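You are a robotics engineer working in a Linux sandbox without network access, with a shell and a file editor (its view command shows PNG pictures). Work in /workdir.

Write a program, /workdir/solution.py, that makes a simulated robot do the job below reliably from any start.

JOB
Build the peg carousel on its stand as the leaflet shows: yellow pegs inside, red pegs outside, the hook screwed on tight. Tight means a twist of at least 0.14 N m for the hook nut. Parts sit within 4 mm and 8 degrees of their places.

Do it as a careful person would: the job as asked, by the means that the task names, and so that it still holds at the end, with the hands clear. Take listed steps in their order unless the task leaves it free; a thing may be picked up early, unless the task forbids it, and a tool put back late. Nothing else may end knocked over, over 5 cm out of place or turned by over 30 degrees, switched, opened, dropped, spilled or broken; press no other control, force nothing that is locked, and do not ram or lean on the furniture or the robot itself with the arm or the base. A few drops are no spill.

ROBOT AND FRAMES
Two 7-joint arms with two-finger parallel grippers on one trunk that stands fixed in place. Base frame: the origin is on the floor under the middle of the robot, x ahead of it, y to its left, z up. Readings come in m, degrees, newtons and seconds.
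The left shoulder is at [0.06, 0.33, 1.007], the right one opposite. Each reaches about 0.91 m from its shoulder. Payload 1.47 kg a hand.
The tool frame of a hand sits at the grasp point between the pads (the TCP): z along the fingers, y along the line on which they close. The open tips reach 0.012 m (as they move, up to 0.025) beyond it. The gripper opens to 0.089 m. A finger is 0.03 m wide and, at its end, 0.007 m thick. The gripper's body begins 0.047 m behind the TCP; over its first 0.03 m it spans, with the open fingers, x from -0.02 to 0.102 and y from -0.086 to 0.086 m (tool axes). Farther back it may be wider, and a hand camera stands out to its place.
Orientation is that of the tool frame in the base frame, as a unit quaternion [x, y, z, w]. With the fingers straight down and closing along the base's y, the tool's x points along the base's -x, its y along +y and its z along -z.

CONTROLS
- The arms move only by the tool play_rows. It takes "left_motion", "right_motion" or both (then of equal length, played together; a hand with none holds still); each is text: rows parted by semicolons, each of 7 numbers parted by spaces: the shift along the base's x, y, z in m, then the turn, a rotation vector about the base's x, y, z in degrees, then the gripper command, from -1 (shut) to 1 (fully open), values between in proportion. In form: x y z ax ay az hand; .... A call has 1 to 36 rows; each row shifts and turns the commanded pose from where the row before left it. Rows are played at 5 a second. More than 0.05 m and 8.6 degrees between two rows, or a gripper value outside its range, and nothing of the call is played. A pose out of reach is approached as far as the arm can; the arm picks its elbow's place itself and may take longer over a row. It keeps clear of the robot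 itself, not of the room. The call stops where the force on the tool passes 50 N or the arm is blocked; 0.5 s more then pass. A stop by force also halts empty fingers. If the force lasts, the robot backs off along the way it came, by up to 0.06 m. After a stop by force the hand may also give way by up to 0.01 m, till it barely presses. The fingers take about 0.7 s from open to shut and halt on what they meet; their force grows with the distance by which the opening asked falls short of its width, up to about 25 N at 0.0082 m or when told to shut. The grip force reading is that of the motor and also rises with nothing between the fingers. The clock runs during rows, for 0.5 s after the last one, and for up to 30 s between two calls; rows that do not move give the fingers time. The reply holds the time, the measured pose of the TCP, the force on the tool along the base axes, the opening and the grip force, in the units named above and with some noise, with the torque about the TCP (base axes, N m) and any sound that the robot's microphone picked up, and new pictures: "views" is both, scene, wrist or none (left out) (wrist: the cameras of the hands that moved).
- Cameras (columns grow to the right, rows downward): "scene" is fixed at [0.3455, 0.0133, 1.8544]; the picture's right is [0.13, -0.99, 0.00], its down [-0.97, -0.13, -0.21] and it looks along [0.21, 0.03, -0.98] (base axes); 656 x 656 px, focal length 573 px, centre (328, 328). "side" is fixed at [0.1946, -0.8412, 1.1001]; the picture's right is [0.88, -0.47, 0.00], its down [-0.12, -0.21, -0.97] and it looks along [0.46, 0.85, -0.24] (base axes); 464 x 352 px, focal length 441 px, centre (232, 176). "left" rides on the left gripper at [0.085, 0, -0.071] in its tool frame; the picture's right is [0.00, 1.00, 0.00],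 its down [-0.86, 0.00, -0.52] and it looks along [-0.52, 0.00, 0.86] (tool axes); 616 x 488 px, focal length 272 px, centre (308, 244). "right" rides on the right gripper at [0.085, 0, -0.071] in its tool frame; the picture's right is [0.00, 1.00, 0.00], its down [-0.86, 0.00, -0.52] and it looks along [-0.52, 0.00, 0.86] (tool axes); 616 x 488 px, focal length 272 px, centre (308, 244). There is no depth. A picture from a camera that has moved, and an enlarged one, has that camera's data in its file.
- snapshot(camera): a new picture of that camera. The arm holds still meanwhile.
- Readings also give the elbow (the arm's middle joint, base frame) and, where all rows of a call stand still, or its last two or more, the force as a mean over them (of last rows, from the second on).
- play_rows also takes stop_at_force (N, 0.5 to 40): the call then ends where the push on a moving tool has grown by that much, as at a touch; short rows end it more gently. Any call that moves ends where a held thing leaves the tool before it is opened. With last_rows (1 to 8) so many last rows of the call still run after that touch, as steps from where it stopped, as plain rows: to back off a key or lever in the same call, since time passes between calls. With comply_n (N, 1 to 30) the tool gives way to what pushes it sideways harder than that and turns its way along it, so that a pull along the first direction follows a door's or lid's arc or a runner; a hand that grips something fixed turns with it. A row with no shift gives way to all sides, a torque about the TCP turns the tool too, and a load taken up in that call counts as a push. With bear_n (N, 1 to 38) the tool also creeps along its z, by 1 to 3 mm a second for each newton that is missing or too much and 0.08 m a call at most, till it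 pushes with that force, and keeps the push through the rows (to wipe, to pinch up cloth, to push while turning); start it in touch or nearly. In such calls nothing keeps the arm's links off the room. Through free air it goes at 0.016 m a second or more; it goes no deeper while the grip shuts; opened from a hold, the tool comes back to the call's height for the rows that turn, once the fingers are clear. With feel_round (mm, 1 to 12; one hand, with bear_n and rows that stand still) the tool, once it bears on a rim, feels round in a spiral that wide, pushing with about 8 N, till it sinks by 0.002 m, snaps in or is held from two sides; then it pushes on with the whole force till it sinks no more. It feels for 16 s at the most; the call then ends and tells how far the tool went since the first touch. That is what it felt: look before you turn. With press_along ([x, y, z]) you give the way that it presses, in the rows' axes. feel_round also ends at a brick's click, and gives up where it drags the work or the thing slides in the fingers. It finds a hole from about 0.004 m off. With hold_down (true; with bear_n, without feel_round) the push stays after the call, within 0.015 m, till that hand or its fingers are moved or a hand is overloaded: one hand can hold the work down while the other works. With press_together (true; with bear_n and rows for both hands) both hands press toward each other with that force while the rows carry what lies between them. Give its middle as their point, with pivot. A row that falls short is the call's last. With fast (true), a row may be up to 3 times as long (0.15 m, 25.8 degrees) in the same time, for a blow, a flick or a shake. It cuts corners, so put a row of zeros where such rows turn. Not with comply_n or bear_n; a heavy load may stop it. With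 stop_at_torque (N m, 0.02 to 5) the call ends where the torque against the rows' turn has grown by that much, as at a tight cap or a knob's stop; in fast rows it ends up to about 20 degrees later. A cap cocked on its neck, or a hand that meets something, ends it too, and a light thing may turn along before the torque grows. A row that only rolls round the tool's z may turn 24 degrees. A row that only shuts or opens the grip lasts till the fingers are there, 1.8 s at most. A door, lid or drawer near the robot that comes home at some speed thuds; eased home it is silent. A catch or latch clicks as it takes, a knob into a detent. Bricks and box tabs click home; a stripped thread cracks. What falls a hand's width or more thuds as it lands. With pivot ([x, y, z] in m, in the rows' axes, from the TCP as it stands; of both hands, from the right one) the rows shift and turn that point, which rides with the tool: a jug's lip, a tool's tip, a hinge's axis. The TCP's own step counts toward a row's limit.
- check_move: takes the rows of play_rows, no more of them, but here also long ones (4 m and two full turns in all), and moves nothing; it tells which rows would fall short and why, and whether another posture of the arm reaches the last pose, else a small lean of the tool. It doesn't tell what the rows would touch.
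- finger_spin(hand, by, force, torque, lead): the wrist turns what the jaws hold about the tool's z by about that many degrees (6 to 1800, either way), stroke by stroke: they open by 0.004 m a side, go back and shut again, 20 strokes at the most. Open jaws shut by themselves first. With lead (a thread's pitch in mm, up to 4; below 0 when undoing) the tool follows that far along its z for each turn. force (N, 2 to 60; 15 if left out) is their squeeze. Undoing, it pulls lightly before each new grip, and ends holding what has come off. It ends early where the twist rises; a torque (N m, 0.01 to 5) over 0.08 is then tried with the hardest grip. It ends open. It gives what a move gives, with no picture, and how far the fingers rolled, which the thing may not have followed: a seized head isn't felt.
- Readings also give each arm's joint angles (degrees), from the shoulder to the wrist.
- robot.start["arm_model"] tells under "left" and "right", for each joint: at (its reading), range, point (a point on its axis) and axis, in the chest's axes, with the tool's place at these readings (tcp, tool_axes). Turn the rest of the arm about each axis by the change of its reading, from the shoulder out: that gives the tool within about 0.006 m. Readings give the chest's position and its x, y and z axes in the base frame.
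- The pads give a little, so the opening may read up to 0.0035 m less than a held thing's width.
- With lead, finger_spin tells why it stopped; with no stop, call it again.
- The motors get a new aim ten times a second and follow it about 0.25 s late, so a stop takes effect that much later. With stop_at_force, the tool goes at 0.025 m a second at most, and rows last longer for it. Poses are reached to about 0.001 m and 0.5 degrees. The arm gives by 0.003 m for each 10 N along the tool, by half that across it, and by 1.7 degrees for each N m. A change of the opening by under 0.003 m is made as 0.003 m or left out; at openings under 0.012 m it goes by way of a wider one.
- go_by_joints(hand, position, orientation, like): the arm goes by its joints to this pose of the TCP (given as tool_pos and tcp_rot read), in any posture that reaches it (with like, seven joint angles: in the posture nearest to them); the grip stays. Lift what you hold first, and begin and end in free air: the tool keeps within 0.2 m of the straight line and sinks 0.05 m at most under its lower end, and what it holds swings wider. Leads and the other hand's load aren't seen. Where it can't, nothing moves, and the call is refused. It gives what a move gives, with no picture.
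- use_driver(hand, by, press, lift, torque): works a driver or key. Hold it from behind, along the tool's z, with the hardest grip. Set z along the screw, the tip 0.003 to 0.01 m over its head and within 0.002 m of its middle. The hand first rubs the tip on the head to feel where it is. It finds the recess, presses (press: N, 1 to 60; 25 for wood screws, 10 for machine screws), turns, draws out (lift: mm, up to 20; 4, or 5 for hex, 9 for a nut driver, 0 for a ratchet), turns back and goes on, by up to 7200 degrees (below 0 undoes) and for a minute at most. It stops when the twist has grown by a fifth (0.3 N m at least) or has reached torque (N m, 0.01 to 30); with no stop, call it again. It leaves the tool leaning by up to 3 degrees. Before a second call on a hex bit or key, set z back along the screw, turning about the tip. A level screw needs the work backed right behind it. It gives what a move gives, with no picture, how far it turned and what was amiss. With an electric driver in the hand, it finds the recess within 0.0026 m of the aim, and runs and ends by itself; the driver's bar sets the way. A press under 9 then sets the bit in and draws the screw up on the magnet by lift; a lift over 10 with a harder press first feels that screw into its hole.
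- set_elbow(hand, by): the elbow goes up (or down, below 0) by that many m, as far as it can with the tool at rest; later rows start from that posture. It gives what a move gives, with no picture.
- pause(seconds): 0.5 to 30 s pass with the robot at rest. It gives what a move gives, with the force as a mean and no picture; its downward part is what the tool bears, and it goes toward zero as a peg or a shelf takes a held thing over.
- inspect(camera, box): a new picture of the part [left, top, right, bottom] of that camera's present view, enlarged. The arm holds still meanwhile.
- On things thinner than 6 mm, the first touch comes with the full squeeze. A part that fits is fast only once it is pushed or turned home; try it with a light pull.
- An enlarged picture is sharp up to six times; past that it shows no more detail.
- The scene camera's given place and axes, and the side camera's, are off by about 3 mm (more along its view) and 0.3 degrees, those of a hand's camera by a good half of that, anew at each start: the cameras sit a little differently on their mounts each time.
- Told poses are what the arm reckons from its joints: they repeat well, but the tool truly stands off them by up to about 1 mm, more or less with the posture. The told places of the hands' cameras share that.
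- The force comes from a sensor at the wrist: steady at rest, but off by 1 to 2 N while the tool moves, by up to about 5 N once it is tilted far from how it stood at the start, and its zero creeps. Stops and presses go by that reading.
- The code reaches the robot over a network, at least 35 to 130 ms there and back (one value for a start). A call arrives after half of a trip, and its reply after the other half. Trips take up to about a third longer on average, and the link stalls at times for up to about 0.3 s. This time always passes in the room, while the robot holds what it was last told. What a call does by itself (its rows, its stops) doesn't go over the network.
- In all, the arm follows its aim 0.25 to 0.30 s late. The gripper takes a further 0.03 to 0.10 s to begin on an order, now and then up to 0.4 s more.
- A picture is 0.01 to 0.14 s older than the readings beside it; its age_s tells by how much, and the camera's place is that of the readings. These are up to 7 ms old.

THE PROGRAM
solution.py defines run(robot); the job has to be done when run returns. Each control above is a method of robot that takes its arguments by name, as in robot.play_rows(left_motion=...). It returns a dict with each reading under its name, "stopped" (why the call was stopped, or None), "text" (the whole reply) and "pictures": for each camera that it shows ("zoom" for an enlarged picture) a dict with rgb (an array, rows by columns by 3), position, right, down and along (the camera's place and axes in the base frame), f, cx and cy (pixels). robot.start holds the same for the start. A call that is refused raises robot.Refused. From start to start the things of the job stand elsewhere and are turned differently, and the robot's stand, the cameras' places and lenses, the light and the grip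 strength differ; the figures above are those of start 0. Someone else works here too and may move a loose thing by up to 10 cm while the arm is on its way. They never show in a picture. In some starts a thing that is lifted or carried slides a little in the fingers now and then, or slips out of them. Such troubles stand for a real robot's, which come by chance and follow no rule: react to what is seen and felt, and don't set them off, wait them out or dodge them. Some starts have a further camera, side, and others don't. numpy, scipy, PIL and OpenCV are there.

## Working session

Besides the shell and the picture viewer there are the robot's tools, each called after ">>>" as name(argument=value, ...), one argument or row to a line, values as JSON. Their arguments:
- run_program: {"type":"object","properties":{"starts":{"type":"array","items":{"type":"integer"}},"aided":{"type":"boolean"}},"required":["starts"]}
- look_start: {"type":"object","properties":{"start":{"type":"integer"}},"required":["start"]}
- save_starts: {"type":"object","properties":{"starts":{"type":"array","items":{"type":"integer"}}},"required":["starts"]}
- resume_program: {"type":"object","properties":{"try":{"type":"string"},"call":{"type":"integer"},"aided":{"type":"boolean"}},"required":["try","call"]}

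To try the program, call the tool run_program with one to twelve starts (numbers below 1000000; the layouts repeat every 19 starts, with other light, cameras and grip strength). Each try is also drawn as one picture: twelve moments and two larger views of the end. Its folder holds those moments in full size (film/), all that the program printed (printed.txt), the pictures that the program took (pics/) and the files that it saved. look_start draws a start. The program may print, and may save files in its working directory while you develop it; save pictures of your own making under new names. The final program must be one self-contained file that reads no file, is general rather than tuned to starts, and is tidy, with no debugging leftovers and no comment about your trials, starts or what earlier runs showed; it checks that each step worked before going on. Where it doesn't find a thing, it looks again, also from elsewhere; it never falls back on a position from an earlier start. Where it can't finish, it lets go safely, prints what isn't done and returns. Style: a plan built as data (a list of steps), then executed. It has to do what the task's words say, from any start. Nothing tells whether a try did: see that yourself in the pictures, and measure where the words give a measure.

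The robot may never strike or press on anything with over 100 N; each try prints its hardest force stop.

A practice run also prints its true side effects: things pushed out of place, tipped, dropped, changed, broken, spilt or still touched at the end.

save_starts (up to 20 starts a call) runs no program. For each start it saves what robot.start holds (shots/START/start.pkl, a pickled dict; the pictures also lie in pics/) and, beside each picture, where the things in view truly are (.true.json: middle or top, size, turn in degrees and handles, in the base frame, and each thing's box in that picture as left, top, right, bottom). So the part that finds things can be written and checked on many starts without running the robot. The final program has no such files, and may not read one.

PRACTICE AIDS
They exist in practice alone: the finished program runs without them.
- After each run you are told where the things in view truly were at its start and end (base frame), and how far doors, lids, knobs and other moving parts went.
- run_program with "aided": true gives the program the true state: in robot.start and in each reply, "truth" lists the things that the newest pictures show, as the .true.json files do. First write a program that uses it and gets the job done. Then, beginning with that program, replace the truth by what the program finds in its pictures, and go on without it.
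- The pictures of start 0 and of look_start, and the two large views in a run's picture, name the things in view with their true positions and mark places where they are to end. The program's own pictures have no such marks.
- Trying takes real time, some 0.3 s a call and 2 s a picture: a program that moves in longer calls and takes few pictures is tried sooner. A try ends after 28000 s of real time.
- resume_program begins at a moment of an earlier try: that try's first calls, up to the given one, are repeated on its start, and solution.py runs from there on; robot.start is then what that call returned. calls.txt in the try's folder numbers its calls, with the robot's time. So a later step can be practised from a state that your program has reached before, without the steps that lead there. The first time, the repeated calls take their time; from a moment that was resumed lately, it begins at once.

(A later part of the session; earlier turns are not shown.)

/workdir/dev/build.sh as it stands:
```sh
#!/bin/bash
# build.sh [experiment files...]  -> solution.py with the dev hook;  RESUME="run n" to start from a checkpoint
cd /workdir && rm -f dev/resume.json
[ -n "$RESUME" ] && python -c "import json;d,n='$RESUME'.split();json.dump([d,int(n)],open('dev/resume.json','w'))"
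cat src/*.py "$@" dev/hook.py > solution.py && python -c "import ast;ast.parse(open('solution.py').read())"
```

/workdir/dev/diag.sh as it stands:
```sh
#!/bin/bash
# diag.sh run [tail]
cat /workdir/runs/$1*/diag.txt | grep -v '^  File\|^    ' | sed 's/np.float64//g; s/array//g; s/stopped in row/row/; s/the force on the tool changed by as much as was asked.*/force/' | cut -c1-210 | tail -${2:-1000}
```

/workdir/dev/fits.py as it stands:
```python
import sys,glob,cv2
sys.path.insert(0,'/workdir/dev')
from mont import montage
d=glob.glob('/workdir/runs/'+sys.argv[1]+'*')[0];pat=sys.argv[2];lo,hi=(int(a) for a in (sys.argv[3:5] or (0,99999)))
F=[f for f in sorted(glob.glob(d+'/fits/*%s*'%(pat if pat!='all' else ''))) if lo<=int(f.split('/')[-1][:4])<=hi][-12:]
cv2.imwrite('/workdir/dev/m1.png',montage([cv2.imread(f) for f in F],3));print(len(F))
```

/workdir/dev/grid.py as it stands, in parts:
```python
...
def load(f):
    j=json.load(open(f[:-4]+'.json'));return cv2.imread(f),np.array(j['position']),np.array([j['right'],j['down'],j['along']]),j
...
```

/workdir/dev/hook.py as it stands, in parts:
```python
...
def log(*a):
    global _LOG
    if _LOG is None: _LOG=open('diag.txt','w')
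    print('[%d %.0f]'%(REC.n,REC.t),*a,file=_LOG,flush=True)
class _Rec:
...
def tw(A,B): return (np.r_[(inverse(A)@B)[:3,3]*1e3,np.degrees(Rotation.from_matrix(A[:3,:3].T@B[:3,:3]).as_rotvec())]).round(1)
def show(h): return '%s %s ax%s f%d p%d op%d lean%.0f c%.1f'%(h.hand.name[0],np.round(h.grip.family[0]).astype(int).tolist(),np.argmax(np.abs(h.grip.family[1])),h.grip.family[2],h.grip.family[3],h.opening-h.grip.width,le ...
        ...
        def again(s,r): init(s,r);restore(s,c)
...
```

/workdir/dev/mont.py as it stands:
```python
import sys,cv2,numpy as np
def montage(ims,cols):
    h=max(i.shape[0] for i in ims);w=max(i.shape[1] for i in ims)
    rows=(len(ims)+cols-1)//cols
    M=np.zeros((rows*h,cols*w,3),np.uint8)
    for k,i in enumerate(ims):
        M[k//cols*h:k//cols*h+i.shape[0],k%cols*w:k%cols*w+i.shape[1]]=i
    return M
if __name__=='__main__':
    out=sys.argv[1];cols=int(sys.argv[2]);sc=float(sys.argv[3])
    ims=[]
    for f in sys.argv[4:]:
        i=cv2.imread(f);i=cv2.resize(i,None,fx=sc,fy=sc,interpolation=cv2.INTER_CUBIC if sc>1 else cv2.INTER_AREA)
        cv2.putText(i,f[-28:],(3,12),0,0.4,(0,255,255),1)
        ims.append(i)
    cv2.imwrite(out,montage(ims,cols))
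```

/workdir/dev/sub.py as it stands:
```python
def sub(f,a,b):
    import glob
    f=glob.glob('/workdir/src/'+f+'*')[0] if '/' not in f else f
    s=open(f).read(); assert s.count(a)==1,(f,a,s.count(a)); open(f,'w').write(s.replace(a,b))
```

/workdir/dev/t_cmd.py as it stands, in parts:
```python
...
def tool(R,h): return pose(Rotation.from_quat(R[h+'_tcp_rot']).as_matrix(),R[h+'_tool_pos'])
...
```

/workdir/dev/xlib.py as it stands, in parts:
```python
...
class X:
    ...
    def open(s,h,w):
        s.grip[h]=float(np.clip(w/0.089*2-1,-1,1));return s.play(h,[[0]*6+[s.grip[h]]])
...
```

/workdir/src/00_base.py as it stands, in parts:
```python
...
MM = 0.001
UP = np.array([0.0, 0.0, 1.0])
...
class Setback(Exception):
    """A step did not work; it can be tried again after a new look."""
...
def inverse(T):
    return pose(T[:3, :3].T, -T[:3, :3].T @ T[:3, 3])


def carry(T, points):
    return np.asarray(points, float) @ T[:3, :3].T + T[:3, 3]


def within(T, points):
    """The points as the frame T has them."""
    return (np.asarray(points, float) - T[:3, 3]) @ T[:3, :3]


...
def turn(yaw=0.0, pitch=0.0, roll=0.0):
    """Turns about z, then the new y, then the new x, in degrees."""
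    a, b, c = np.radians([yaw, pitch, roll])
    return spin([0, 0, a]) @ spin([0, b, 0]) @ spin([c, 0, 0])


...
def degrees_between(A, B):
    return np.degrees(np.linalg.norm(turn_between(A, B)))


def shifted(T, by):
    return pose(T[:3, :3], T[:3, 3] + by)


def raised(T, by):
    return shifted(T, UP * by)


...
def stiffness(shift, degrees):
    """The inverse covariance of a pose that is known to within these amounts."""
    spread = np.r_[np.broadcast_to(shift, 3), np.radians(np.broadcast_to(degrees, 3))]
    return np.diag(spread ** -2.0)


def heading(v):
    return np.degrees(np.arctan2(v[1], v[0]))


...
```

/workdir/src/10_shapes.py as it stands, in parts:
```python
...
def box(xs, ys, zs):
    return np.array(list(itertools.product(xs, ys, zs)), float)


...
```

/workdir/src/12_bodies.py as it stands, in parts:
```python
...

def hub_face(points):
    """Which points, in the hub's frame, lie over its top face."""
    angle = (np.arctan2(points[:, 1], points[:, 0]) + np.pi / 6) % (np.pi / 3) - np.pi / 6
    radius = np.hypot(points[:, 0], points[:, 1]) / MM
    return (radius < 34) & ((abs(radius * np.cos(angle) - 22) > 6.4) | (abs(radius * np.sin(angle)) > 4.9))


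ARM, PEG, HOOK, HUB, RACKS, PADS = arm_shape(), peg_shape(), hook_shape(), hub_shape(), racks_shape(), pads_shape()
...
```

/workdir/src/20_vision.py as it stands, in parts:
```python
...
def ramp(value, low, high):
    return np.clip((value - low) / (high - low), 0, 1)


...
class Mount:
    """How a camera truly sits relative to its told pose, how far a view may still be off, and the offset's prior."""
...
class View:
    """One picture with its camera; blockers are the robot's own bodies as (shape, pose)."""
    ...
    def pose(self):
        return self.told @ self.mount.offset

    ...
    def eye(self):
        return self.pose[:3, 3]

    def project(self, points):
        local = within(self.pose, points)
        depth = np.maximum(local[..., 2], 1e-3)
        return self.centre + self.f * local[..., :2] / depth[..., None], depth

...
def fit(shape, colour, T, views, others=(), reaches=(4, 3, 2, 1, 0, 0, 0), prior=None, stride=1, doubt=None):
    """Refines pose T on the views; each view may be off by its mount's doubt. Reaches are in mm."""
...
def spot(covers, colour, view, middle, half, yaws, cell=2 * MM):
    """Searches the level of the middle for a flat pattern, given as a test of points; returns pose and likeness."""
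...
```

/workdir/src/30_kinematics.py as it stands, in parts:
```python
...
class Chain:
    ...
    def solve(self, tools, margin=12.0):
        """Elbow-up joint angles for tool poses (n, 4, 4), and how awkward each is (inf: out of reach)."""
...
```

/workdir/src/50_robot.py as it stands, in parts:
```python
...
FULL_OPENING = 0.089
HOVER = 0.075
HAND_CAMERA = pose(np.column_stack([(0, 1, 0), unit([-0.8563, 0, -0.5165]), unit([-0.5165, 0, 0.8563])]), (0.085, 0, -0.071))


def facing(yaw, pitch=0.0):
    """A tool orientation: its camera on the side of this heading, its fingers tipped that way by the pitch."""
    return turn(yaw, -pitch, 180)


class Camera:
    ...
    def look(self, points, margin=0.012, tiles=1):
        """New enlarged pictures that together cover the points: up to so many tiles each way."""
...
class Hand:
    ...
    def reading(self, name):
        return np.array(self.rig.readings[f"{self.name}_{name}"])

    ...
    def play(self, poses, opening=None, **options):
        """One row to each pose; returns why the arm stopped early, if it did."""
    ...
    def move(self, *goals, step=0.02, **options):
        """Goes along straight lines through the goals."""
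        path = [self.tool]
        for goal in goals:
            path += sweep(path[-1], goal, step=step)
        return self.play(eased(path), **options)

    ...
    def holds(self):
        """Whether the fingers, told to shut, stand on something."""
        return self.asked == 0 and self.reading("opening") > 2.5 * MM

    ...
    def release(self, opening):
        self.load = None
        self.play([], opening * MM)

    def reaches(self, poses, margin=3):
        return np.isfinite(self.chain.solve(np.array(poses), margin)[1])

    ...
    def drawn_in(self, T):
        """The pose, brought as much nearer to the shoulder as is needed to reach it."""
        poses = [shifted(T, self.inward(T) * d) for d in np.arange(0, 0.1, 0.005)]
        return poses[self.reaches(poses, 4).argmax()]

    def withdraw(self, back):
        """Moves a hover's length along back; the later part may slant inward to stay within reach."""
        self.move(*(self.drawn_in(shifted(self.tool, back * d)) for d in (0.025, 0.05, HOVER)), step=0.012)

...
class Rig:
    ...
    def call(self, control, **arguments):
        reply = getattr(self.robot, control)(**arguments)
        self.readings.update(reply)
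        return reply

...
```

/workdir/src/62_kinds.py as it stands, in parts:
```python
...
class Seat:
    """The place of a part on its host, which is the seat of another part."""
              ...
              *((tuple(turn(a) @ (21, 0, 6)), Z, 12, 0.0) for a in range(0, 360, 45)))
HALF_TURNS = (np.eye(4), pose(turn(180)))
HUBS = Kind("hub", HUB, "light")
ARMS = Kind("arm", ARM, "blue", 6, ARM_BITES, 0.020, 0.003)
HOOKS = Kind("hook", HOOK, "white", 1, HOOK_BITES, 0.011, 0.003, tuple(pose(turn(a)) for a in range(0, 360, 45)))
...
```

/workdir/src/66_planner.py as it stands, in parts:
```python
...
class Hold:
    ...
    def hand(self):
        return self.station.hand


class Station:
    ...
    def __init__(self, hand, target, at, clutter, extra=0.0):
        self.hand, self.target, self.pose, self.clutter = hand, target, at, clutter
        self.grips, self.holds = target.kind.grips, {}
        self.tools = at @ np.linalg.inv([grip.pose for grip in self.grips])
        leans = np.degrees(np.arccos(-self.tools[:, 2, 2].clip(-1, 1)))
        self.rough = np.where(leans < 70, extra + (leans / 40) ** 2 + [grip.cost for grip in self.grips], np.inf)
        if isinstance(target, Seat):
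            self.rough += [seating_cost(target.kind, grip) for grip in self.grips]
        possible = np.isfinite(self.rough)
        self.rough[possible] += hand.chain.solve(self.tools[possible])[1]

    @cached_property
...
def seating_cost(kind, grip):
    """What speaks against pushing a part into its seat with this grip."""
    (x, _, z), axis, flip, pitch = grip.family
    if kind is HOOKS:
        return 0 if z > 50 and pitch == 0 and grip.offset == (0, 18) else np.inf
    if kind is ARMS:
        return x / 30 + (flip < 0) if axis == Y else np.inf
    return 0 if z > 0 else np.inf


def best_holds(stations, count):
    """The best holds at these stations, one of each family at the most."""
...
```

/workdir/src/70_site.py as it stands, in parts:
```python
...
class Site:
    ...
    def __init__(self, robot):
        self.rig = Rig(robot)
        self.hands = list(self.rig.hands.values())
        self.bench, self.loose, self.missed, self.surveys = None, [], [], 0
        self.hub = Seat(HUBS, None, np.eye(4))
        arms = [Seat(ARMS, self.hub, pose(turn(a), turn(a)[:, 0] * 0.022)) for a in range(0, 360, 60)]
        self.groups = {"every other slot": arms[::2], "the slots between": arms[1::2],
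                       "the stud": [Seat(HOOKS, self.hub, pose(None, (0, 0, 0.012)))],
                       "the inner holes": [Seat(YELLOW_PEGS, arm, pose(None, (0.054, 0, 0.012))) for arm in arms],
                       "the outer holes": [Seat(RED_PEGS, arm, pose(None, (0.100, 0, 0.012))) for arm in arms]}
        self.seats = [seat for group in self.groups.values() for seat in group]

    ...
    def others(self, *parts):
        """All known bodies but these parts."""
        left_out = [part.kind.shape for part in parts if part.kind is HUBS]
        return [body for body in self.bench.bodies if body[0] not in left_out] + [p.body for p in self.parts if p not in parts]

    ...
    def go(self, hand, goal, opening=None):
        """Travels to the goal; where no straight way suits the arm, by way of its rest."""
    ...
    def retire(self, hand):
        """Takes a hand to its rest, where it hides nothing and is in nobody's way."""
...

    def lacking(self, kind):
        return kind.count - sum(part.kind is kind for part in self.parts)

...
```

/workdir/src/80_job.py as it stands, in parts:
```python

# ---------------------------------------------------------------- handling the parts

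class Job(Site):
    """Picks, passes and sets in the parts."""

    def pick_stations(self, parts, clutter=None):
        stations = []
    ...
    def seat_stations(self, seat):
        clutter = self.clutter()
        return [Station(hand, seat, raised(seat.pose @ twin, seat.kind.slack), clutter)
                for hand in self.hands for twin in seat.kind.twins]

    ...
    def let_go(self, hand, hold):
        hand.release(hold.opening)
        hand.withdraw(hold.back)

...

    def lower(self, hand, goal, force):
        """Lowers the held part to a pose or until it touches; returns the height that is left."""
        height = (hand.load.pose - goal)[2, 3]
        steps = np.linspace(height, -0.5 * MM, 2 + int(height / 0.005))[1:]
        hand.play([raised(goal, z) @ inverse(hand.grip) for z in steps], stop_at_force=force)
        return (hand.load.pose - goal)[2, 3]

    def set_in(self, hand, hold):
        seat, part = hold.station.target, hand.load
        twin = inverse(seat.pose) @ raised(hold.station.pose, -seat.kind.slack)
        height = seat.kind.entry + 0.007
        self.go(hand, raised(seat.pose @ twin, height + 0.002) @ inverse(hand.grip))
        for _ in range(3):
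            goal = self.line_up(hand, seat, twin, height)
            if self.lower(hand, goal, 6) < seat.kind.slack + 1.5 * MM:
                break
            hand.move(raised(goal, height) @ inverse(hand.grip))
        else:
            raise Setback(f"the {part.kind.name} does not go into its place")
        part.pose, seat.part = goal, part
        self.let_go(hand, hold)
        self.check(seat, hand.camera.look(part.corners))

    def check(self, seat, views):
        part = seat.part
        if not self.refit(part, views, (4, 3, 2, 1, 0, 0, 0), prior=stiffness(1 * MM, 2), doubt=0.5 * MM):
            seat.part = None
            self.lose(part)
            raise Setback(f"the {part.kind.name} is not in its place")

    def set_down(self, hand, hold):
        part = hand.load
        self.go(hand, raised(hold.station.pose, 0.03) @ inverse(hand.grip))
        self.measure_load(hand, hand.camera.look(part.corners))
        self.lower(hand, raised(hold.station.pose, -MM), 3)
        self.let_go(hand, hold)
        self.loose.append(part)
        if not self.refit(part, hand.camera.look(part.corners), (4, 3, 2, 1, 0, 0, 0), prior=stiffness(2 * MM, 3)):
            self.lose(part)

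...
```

>>> resume_program(
  try="014_start0",
  call=223,
)

```text
start 0: the program ran to its end; ended at 518 s after 35 calls; force stops 0; side effects: carousel hook is still touched; picture: runs/020_start0/film.png
truly, at the start (base frame, m): carousel arm middle [0.788, 0.211, 0.756], turned 65.0 degrees; hanging peg middle [0.485, -0.372, 0.77], turned -31.0 degrees; hanging peg middle [0.663, -0.309, 0.779], turned 42.0 degrees; carousel arm middle [0.531, 0.239, 0.754], turned 161.0 degrees; hanging peg middle [0.718, -0.161, 0.779], turned -52.0 degrees; hanging peg middle [0.737, -0.261, 0.779], turned 159.0 degrees; carousel arm middle [0.712, 0.311, 0.771], turned 6.0 degrees; hanging peg middle [0.62, -0.43, 0.779], turned -54.0 degrees; hanging peg middle [0.523, -0.034, 0.779], turned 48.0 degrees; carousel arm middle [0.675, 0.258, 0.768], turned 0.0 degrees; hanging peg middle [0.58, -0.419, 0.779], turned -84.0 degrees; hanging peg middle [0.542, -0.294, 0.779], turned 74.0 degrees; carousel arm middle [0.613, 0.421, 0.756], turned 172.0 degrees; hanging peg middle [0.732, -0.113, 0.779], turned 92.0 degrees; hanging peg middle [0.744, -0.329, 0.779], turned -150.0 degrees; carousel arm middle [0.626, 0.107, 0.756], turned 12.0 degrees
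truly, at the end (base frame, m): carousel arm middle [0.642, -0.075, 0.828], turned -122.0 degrees; hanging peg middle [0.485, -0.372, 0.77], turned -31.0 degrees; hanging peg middle [0.663, -0.309, 0.779], turned 42.0 degrees; carousel arm middle [0.607, -0.01, 0.826], turned 178.0 degrees; hanging peg middle [0.718, -0.161, 0.779], turned -52.0 degrees; hanging peg middle [0.737, -0.261, 0.779], turned 159.0 degrees; carousel arm middle [0.716, -0.078, 0.831], turned -62.0 degrees; hanging peg middle [0.62, -0.43, 0.779], turned -54.0 degrees; hanging peg middle [0.523, -0.034, 0.779], turned 48.0 degrees; carousel arm middle [0.647, 0.053, 0.827], turned 118.0 degrees; hanging peg middle [0.58, -0.419, 0.779], turned -84.0 degrees; hanging peg middle [0.542, -0.294, 0.779], turned 74.0 degrees; carousel arm middle [0.756, -0.016, 0.831], turned -2.0 degrees; hanging peg middle [0.732, -0.113, 0.779], turned 92.0 degrees; hanging peg middle [0.744, -0.329, 0.779], turned -150.0 degrees; carousel arm middle [0.722, 0.05, 0.829], turned 58.0 degrees
real 261 s, cpu 1 s, calls 259
```

```bash
cd /workdir && cat runs/020*/diag.txt | grep -v "stop: stopped in row\|lowered" | cut -c1-400
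```

```text
[226 426] touch (1.5, 0) xyz [ 1.  -0.   8.9] F [-0.2  0.3  1.7] T [-0.14  0.01  0.01]
[227 428]    bear xyz [ 0.9 -0.1  7.1] F [-0.6 -0.3  6.6] T [-0.09  0.07  0.01]
[230 432] touch (-1.5, 0) xyz [-1.3  0.2  6.1] F [0.2 1.2 0.7] T [ 0.   -0.02 -0.02]
[231 434]    bear xyz [-1.4  0.1  6.1] F [0.7 1.2 4.1] T [-0.04  0.03 -0.01]
[234 437] touch (0, 1.5) xyz [ 1.2  1.2 17.4] F [0.4 0.3 0.2] T [-0.04  0.03 -0.01]
[235 439]    bear xyz [ 1.1  1.3 17.3] F [0.1 0.2 5.3] T [-0.06  0.11 -0.01]
[236 456]    feel xyz [ 1.   1.2 16.9] F [-0.9  0.2  6.8] T [-0.12  0.18  0.01]
[236 456] ['the right tool went since the first touch: [0.0002, 0.0001, -0.0005]']
[239 460] touch (0, -1.5) xyz [-0.5 -2.6 16.8] F [0.3 0.  0.6] T [-0.01  0.07  0.  ]
[240 462]    bear xyz [-0.5 -2.7 16.7] F [ 0.  -0.5  5.4] T [-0.02  0.19  0.  ]
[243 466] touch (-2.5, 0) xyz [-2.6  0.2 16.8] F [ 0.3 -0.1  0.3] T [-0.03  0.04 -0.01]
[244 467]    bear xyz [-2.5  0.2 16.8] F [-0.5 -0.3  5.3] T [-0.08  0.17 -0.01]
[247 471] touch (0, 2.5) xyz [-0.3  2.5 17.1] F [-0.1  0.5  0.1] T [ 0.02  0.07 -0.01]
[248 473]    bear xyz [-0.1  2.3 17. ] F [-1.   0.5  5.8] T [-0.02  0.23 -0.01]
[251 476] touch (0, -3.5) xyz [ 0.  -3.3 17.1] F [0.4 0.  0.2] T [0.   0.01 0.  ]
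[252 478]    bear xyz [ 0.1 -3.4 17. ] F [-0.1 -0.1  5.2] T [0.   0.11 0.  ]
[253 495]    feel xyz [ 0.3 -2.5 16.3] F [-1.1 -0.3  6.3] T [0.01 0.26 0.  ]
[253 495] ['the right tool went since the first touch: [0.0004, 0.0008, -0.0006]']
[256 498] touch (-3.5, 0) xyz [-3.6 -0.5 16.4] F [ 0.4 -0.1  0.3] T [-0.05  0.08  0.  ]
[257 500]    bear xyz [-3.5 -0.6 16.3] F [ 0.1 -0.3  5.1] T [-0.09  0.2   0.  ]
[258 517]    feel xyz [-3.1 -0.3 15.2] F [-1.6  0.9  5.6] T [-0.02  0.22 -0.01]
[258 517] ['the right tool went since the first touch: [0.0006, 0.0002, -0.001]']
```

```bash
cd /workdir && cat > dev/x10.py <<'E'
def st(j,h,tag):
    log(tag,'xyz',((h.tool@h.grip-G)[:3,3]*1e3).round(1),'F',h.reading('contact_force'),'T',h.reading('torque'))
    v=j.rig.robot.start['pictures']['side'];c=View(v,j.rig.scene.mount);c.mount=Mount(np.eye(4),0);p=c.project(np.array([.68,-.01,.835]))[0]
    r=j.rig.call('inspect',camera='side',box=[int(p[0]-40),int(p[1]-40),int(p[0]+40),int(p[1]+40)])
    im=r['pictures']['zoom']['rgb'][...,::-1].copy();cv2.putText(im,tag,(5,20),0,.7,(255,255,255),2);IM.append(im)
    cv2.imwrite('strip.png',np.vstack([np.hstack((IM+[IM[0]*0]*8)[k:k+4]) for k in (0,4)]))
IM=[]
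def run(robot):
    global G
    j=Job(robot);hand=j.rig.hands['right'];hand.load.pose=hand.tool@hand.grip
    G=pose(turn(heading(hand.load.pose[:,0])),(0.6804,-0.011,0.8295))
    for off in ((1.5,0),(-1.5,0)):
        goal=shifted(G,np.r_[off,0]*MM)
        hand.move(raised(shifted(goal,(0,0,0)),.02)@inverse(hand.grip));st(j,hand,'above')
        left=j.lower(hand,goal,3);st(j,hand,'touch %s'%(off,))
        hand.play([hand.tool]*5,bear_n=5);st(j,hand,'   bear')
        hand.move(raised(hand.tool,.009));st(j,hand,'   lift')
E
RESUME="014_start0 223" dev/build.sh dev/x10.py
```

```text
(no output)
```

>>> resume_program(
  try="014_start0",
  call=223,
)

```text
start 0: the program ran to its end; ended at 436 s after 16 calls; force stops 0; side effects: carousel hook is still touched; picture: runs/021_start0/film.png
truly, at the start (base frame, m): carousel arm middle [0.788, 0.211, 0.756], turned 65.0 degrees; hanging peg middle [0.485, -0.372, 0.77], turned -31.0 degrees; hanging peg middle [0.663, -0.309, 0.779], turned 42.0 degrees; carousel arm middle [0.531, 0.239, 0.754], turned 161.0 degrees; hanging peg middle [0.718, -0.161, 0.779], turned -52.0 degrees; hanging peg middle [0.737, -0.261, 0.779], turned 159.0 degrees; carousel arm middle [0.712, 0.311, 0.771], turned 6.0 degrees; hanging peg middle [0.62, -0.43, 0.779], turned -54.0 degrees; hanging peg middle [0.523, -0.034, 0.779], turned 48.0 degrees; carousel arm middle [0.675, 0.258, 0.768], turned 0.0 degrees; hanging peg middle [0.58, -0.419, 0.779], turned -84.0 degrees; hanging peg middle [0.542, -0.294, 0.779], turned 74.0 degrees; carousel arm middle [0.613, 0.421, 0.756], turned 172.0 degrees; hanging peg middle [0.732, -0.113, 0.779], turned 92.0 degrees; hanging peg middle [0.744, -0.329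, 0.779], turned -150.0 degrees; carousel arm middle [0.626, 0.107, 0.756], turned 12.0 degrees
truly, at the end (base frame, m): carousel arm middle [0.616, -0.048, 0.817], turned -150.0 degrees; hanging peg middle [0.485, -0.372, 0.77], turned -31.0 degrees; hanging peg middle [0.663, -0.309, 0.779], turned 42.0 degrees; carousel arm middle [0.615, 0.026, 0.817], turned 150.0 degrees; hanging peg middle [0.718, -0.161, 0.779], turned -52.0 degrees; hanging peg middle [0.737, -0.261, 0.779], turned 159.0 degrees; carousel arm middle [0.68, -0.085, 0.818], turned -90.0 degrees; hanging peg middle [0.62, -0.43, 0.779], turned -54.0 degrees; hanging peg middle [0.523, -0.034, 0.779], turned 48.0 degrees; carousel arm middle [0.679, 0.064, 0.818], turned 90.0 degrees; hanging peg middle [0.58, -0.419, 0.779], turned -84.0 degrees; hanging peg middle [0.542, -0.294, 0.779], turned 74.0 degrees; carousel arm middle [0.744, -0.047, 0.819], turned -30.0 degrees; hanging peg middle [0.732, -0.113, 0.779], turned 92.0 degrees; hanging peg middle [0.744, -0.329, 0.779], turned -150.0 degrees; carousel arm middle [0.744, 0.027, 0.819], turned 30.0 degrees
real 35 s, cpu 1 s, calls 240
```

```bash
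cd /workdir && cat runs/021*/diag.txt | grep -v "stop: stopped in row\|lowered" | cut -c1-400; cp runs/021*/strip.png dev/m1.png
```

```text
[225 424] above xyz [ 1.4 -0.1 20.2] F [0.  0.5 0.4] T [-0.05  0.    0.  ]
[227 426] touch (1.5, 0) xyz [ 1.  -0.1  6.9] F [0.2 0.5 0.9] T [-0.11  0.01 -0.01]
[229 428]    bear xyz [ 1.4 -0.   4.7] F [-0.5 -0.2  3.3] T [-0.05  0.06  0.  ]
[231 429]    lift xyz [ 1.4 -0.4 11.5] F [0.  0.5 0.6] T [-0.1  0.   0. ]
[233 431] above xyz [-1.8  0.3 21.2] F [0.3 0.3 0.1] T [-0.04  0.03 -0.01]
[235 433] touch (-1.5, 0) xyz [-1.6  0.3  3.8] F [0.4 0.8 0.3] T [-0.04  0.03 -0.02]
[237 434]    bear xyz [-1.6  0.2  3.7] F [0.4 0.6 5.4] T [-0.08  0.17 -0.01]
[239 436]    lift xyz [-2.   0.1  8.1] F [0.1 0.3 0.4] T [-0.05  0.    0.  ]
```

View /workdir/dev/m1.png

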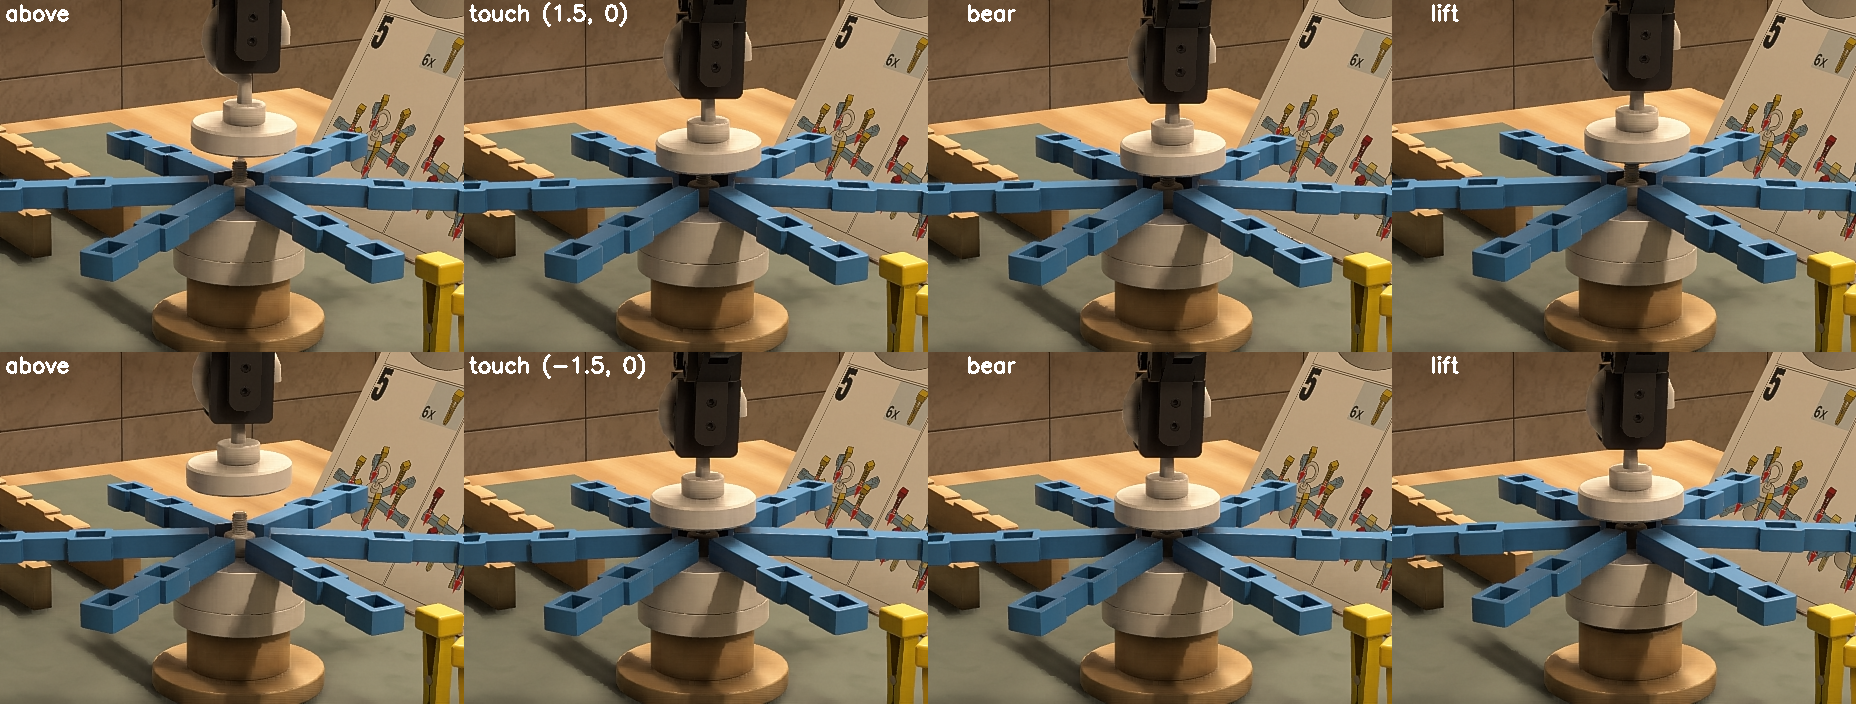

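```bash
cd /workdir && python - <<'E'
exec(open('dev/sub.py').read())
sub('10','''def hub_face(points):
    """Which points, in the hub's frame, lie over its top face."""
    angle = (np.arctan2(points[:, 1], points[:, 0]) + np.pi / 6) % (np.pi / 3) - np.pi / 6
    radius = np.hypot(points[:, 0], points[:, 1]) / MM
    return (radius < 34) & ((abs(radius * np.cos(angle) - 22) > 6.4) | (abs(radius * np.sin(angle)) > 4.9))
''','''def by_nearest_slot(points):
    """For points in the hub's frame: how many mm out along the nearest slot's line, and how many beside it."""
    angle = (np.arctan2(points[:, 1], points[:, 0]) + np.pi / 6) % (np.pi / 3) - np.pi / 6
    return np.hypot(points[:, 0], points[:, 1]) / MM * (np.cos(angle), abs(np.sin(angle)))


def hub_face(points):
    out, beside = by_nearest_slot(points)
    return (np.hypot(out, beside) < 34) & ((abs(out - 22) > 6.4) | (beside > 4.9))


def spokes(points):
    out, beside = by_nearest_slot(points)
    return (out > 30) & (out < 133) & (beside < 7)
''')
sub('66','''        self.rough[possible] += hand.chain.solve(self.tools[possible])[1]
''','''        joints, awkward = hand.chain.solve(self.tools[possible])
        self.rough[possible] += awkward
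        if isinstance(target, Seat) and target.kind is HOOKS:
            self.rough[possible] += ramp(joints[:, 6], 5 - ROLL, 60 - ROLL) * 3
''')
sub('50','HOVER = 0.075\n','HOVER = 0.075\nROLL = 135\n')
sub('66','''        return 0 if z > 50 and pitch == 0 and grip.offset == (0, 18) else np.inf
''','''        return 0 if z > 50 and pitch == 0 and grip.offset == (0, RING_DEPTH) else np.inf
''')
sub('62','HALF_TURNS = (','RING_DEPTH = 18\nHALF_TURNS = (')
sub('70','''    def lacking(self, kind):
''','''    def turn_carousel(self, degrees):
        """Notes that the carousel has turned within its play on the stand."""
        axis = pose(None, self.bench.hub[:3, 3])
        for seat in (self.hub, *self.seats):
            if seat.part:
                seat.part.pose = axis @ pose(turn(degrees)) @ inverse(axis) @ seat.part.pose

    def sight_arms(self, views, loads=(), rise=MM):
        """Follows the carousel's turn and measures its arms anew; returns the fits that the views bear out."""
        arms, hub = [seat.part for seat in self.arm_seats if seat.part], self.hub.part.pose
        if len(arms) > 2 and rise <= MM:
            yaws = heading(hub[:, 0]) + np.arange(-12, 12.1, 1)
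            found, likeness = spot((spokes, (0.14, 0.14)), "blue", views[0], hub[:3, 3] + UP * 0.009, (0.004, 0.004), yaws)
            self.turn_carousel(heading(within(hub, hub[:3, 3] + found[:3, 0])) * (likeness > 0.2))
        fits = {arm: fit(ARM, "blue", arm.pose, views, self.others(arm) + list(loads), (4, 3, 2, 1, 0, 0, 0),
                         stiffness((MM, MM, rise), (0.5, 1, 1.5)), doubt=0.1 * MM) for arm in arms}
        return {arm: found for arm, found in fits.items() if found.score > 0.5 and found.expected > 50}

    def lacking(self, kind):
''')
sub('70','''        arms = [Seat(ARMS, self.hub, pose(turn(a), turn(a)[:, 0] * 0.022)) for a in range(0, 360, 60)]
''','''        self.arm_seats = arms = [Seat(ARMS, self.hub, pose(turn(a), turn(a)[:, 0] * 0.022)) for a in range(0, 360, 60)]
''')
sub('80','''    def lower(self, hand, goal, force):
        """Lowers the held part to a pose or until it touches; returns the height that is left."""
        height = (hand.load.pose - goal)[2, 3]
        steps = np.linspace(height, -0.5 * MM, 2 + int(height / 0.005))[1:]
        hand.play([raised(goal, z) @ inverse(hand.grip) for z in steps], stop_at_force=force)
        return (hand.load.pose - goal)[2, 3]
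''','''    def lower(self, hand, goal, down_to=-0.5 * MM, step=1.5 * MM):
        """Lowers the held part toward a pose until it touches; returns the height that is left."""
        height = (hand.load.pose - goal)[2, 3]
        steps = np.linspace(height, down_to, 2 + int(abs(height - down_to) / step))[1:]
        hand.play([raised(goal, z) @ inverse(hand.grip) for z in steps], stop_at_force=3.5)
        return (hand.load.pose - goal)[2, 3]
''')
sub('80','''            if self.lower(hand, goal, 6) < seat.kind.slack + 1.5 * MM:
                break
            hand.move(raised(goal, height) @ inverse(hand.grip))
''','''            if (self.start_thread if seat.kind is HOOKS else self.insert)(hand, seat, goal):
                break
''')
sub('80','''        part.pose, seat.part = goal, part
        self.let_go(hand, hold)
''','''        seat.part = part
        self.let_go(hand, hold)
''')
sub('80','''    def set_in(self, hand, hold):
''','''    def insert(self, hand, seat, goal):
        """Lowers the part into its seat; if it does not go in, takes it up again. Tells whether it went in."""
        start = hand.tool
        if self.lower(hand, goal, step=2 * MM) < seat.kind.slack + 1.5 * MM:
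            hand.load.pose = goal
            return True
        hand.move(start)
        return False

    def start_thread(self, hand, seat, goal):
        """Turns the hook onto the stud and tries it with a light pull; tells whether it holds."""
        hook, start = hand.load, hand.tool
        touch = raised(goal, self.lower(hand, goal, 5 * MM, step=1.2 * MM))
        angles = np.arange(0, ROLL - hand.reading("joint angles")[6], 7.5)
        path = [touch @ pose(turn(-angle)) @ inverse(hand.grip) for angle in angles]
        hand.play(path[:np.append(hand.reaches(path, 0), False).argmin()], bear_n=3, stop_at_torque=0.15)
        if self.comes_along(hand):
            return True
        hand.move(raised(hand.tool, (start - hand.tool)[2, 3]))
        self.go(hand, start)
        return False

    def comes_along(self, hand):
        """Whether the carousel rises with the hook when that is lifted a little; if so, it is set back."""
        around = carry(self.hub.part.pose, box((-90, 90), (-90, 90), [12]) * MM)
        low, before = hand.tool, self.sight_arms(hand.camera.look(around), [hand.load.body])
        for arm, found in before.items():
            arm.pose = found.pose
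        for _ in range(4):
            if (hand.tool - low)[2, 3] < 3 * MM:
                hand.play([raised(hand.tool, d * MM) for d in (1, 2, 3)])
        lift, after = (hand.tool - low)[2, 3], self.sight_arms(hand.camera.look(around), [hand.load.body], 5 * MM)
        rises = [(after[arm].pose - arm.pose)[2, 3] for arm in before if arm in after]
        log("   rises", np.round(rises, 4), lift)
        if rises and np.median(rises) < lift / 2:
            return False
        self.lower(hand, low @ hand.grip, -MM, step=1.2 * MM)
        return True

    def tighten(self):
        """Screws the hook down by its ring, half a turn at a time, until it takes the full twist."""
        seat = self.groups["the stud"][0]
        hook, nominal = seat.part, next(grip for grip in HOOKS.grips if seating_cost(HOOKS, grip) == 0)
        above = pose(facing(0), hook.pose[:3, 3] + UP * inverse(nominal.pose)[2, 3])
        hand = min(self.hands, key=lambda hand: hand.chain.solve(above[None], 0)[1][0])
        base = hand.chain.solve(above[None], 0)[0][0, 6]

        def at(roll):
            return pose(facing(base - roll), hook.pose[:3, 3] + UP * inverse(nominal.pose)[2, 3])

        def ring_roll(least):
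            return (base - heading(hook.pose[:, 0]) - least) % 180 + least

        self.retire(hand.other)
        self.go(hand, hand.drawn_in(raised(at(ring_roll(-ROLL)), 0.03)), RING_PLAY * MM)
        self.check(seat, hand.camera.look(hook.corners))
        hook.pose = pose(turn(heading(hook.pose[:, 0])), hook.pose[:3, 3])
        roll = ring_roll(hand.reading("joint angles")[6] - 90)
        hand.move(hand.drawn_in(raised(at(roll), 0.02)), at(roll), step=0.012, stop_at_force=8)
        for _ in range(20):
            zero = hand.reading("torque")[2]
            hand.play([], 0.0)
            if not 5 * MM < hand.reading("opening") < 11 * MM:
                raise Setback("the fingers have missed the hook's ring")
            tight = self.stroke(hand, at, roll, zero)
            turned = (base - heading(hand.tool[:, 0]) - roll + 20) % 360 - 20
            hook.pose = raised(hook.pose, -PITCH * turned / 360) @ pose(turn(-turned))
            hand.release(RING_PLAY)
            if tight:
                break
            roll += turned - 180
            hand.play([at(angle) for angle in np.linspace(roll + 180, roll, 10)] + [at(roll)])
        hand.withdraw(UP)
        self.check(seat, hand.camera.look(hook.corners))
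        log("   hook", tw(seat.pose, hook.pose))
        if not tight or (hook.pose - seat.pose)[2, 3] > 4 * MM:
            raise Setback("the hook does not come down tight")

    def stroke(self, hand, at, roll, zero):
        """Turns the gripped hook from this roll of the wrist as far as it goes; tells whether it came tight."""
        first, last = roll, STROKE_END

        def threaded(angle):
            return raised(at(angle), -PITCH * (angle - first) / 360)

        while roll < last - 10:
            angles = np.linspace(roll, last, 2 + int((last - roll) / 7.6))[1:]
            if not hand.play([threaded(angle) for angle in angles], stop_at_torque=0.1):
                return False
            roll += (heading(at(roll)[:, 0]) - heading(hand.tool[:, 0]) + 20) % 360 - 20
            for _ in range(10):
                roll += 1
                hand.play([hand.tool @ pose(turn(1))])
                log("   twist", hand.reading("torque")[2] - zero)
                if hand.reading("torque")[2] - zero > TWIST:
                    return True
        return False

    def set_in(self, hand, hold):
''')
sub('80','''# ---------------------------------------------------------------- handling the parts

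''','''# ---------------------------------------------------------------- handling the parts

PITCH, TWIST, RING_PLAY, STROKE_END = 1.5 * MM, 0.25, 62, 110


''')
sub('80',"self.lower(hand, raised(hold.station.pose, -MM), 3)","self.lower(hand, hold.station.pose, -1.5 * MM, step=3 * MM)")
E
cat > dev/x7.py <<'E'
def run(robot):
    j=Job(robot);hand=j.rig.hands['right']
    seat=j.groups['the stud'][0]
    hold=best_holds([s for s in j.seat_stations(seat) if s.hand is hand],20)
    hold=[h for h in hold if degrees_between(h.grip.pose,hand.grip)<20][0];log(show(hold))
    j.set_in(hand,hold)
    j.tighten()
E
RESUME="011_start0 218" dev/build.sh dev/x7.py
```

```text
Traceback (most recent call last):
  File "<stdin>", line 2, in <module>
  File "<string>", line 4, in sub
AssertionError: ('/workdir/src/10_shapes.py', 'def hub_face(points):\n    """Which points, in the hub\'s frame, lie over its top face."""\n    angle = (np.arctan2(points[:, 1], points[:, 0]) + np.pi / 6) % (np.pi / 3) - np.pi / 6\n    radius = np.hypot(points[:, 0], points[:, 1]) / MM\n    return (radius < 34) & ((abs(radius * np.cos(angle) - 22) > 6.4) | (abs(radius * np.sin(angle)) > 4.9))\n', 0)
```

>>> resume_program(
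  try="011_start0",
  call=218,
)

```text
start 0: the program crashed; ended at 438 s after 16 calls; force stops 0; side effects: carousel hook is still touched; picture: runs/022_start0/film.png
truly, at the start (base frame, m): carousel arm middle [0.788, 0.211, 0.756], turned 65.0 degrees; hanging peg middle [0.485, -0.372, 0.77], turned -31.0 degrees; hanging peg middle [0.663, -0.309, 0.779], turned 42.0 degrees; carousel arm middle [0.531, 0.239, 0.754], turned 161.0 degrees; hanging peg middle [0.718, -0.161, 0.779], turned -52.0 degrees; hanging peg middle [0.737, -0.261, 0.779], turned 159.0 degrees; carousel arm middle [0.712, 0.311, 0.771], turned 6.0 degrees; hanging peg middle [0.62, -0.43, 0.779], turned -54.0 degrees; hanging peg middle [0.523, -0.034, 0.779], turned 48.0 degrees; carousel arm middle [0.675, 0.258, 0.768], turned 0.0 degrees; hanging peg middle [0.58, -0.419, 0.779], turned -84.0 degrees; hanging peg middle [0.542, -0.294, 0.779], turned 74.0 degrees; carousel arm middle [0.613, 0.421, 0.756], turned 172.0 degrees; hanging peg middle [0.732, -0.113, 0.779], turned 92.0 degrees; hanging peg middle [0.744, -0.329, 0.779], turned -150.0 degrees; carousel arm middle [0.626, 0.107, 0.756], turned 12.0 degrees
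truly, at the end (base frame, m): carousel arm middle [0.578, -0.034, 0.822], turned -150.0 degrees; hanging peg middle [0.485, -0.372, 0.77], turned -31.0 degrees; hanging peg middle [0.663, -0.309, 0.779], turned 42.0 degrees; carousel arm middle [0.578, 0.04, 0.824], turned 150.0 degrees; hanging peg middle [0.718, -0.161, 0.779], turned -52.0 degrees; hanging peg middle [0.737, -0.261, 0.779], turned 159.0 degrees; carousel arm middle [0.642, -0.072, 0.824], turned -90.0 degrees; hanging peg middle [0.62, -0.43, 0.779], turned -54.0 degrees; hanging peg middle [0.523, -0.034, 0.779], turned 48.0 degrees; carousel arm middle [0.642, 0.077, 0.829], turned 90.0 degrees; hanging peg middle [0.58, -0.419, 0.779], turned -84.0 degrees; hanging peg middle [0.542, -0.294, 0.779], turned 74.0 degrees; carousel arm middle [0.706, -0.035, 0.829], turned -30.0 degrees; hanging peg middle [0.732, -0.113, 0.779], turned 92.0 degrees; hanging peg middle [0.744, -0.329, 0.779], turned -150.0 degrees; carousel arm middle [0.706, 0.04, 0.832], turned 30.0 degrees
real 62 s, cpu 8 s, calls 235
Traceback (most recent call last):
  File "solution.py", line 1985, in run
    try: _run(REC)
         ~~~~^^^^^
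  File "solution.py", line 1888, in run
    j.set_in(hand,hold)
    ~~~~~~~~^^^^^^^^^^^
  File "solution.py", line 1937, in g
    try: r=f(s,*a,**k)
           ~^^^^^^^^^^
  File "solution.py", line 1825, in set_in
    goal = self.line_up(hand, seat, twin, height)
  File "solution.py", line 1937, in g
    try: r=f(s,*a,**k)
           ~^^^^^^^^^^
  File "solution.py", line 1804, in line_up
    goal = self.sight_host(hand, host, views) @ seat.offset @ twin
           ~~~~~~~~~~~~~~~^^^^^^^^^^^^^^^^^^^
  File "solution.py", line 1796, in sight_host
    raise Setback(f"the {host.kind.name} is not where it was")
<run_path>.Setback: the hub is not where it was
```

```bash
cd /workdir && dev/diag.sh 022; python dev/fits.py 022 all 200 400
```

```text
[219 413] r [0, 0, 57] ax1 f-1 p0 op14 lean0 c0.6
[221 424]    in hand 0.79 [-0.7  0.5 -0.   0.1 -0.9  0.4]
[222 425]    lined up 0.66 [-1.1 -0.8  0.5 -0.  -0.   0. ] left [-0.4  0.7 17.7  0.1  0.3  0.1]
[223 427]    stop: row 4 (right hand): force
[223 427]    lowered, left 8.3 [0.4 0.1 0.4] [-0.02 -0.05 -0.02]
[225 428]    in hand 0.89 [-0.6 -0.   0.   0.2 -0.5 -0.4]
[235 438] SETBACK in line_up : the hub is not where it was
[235 438] Traceback (most recent call last):
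<run_path>.Setback: the hub is not where it was

3
```

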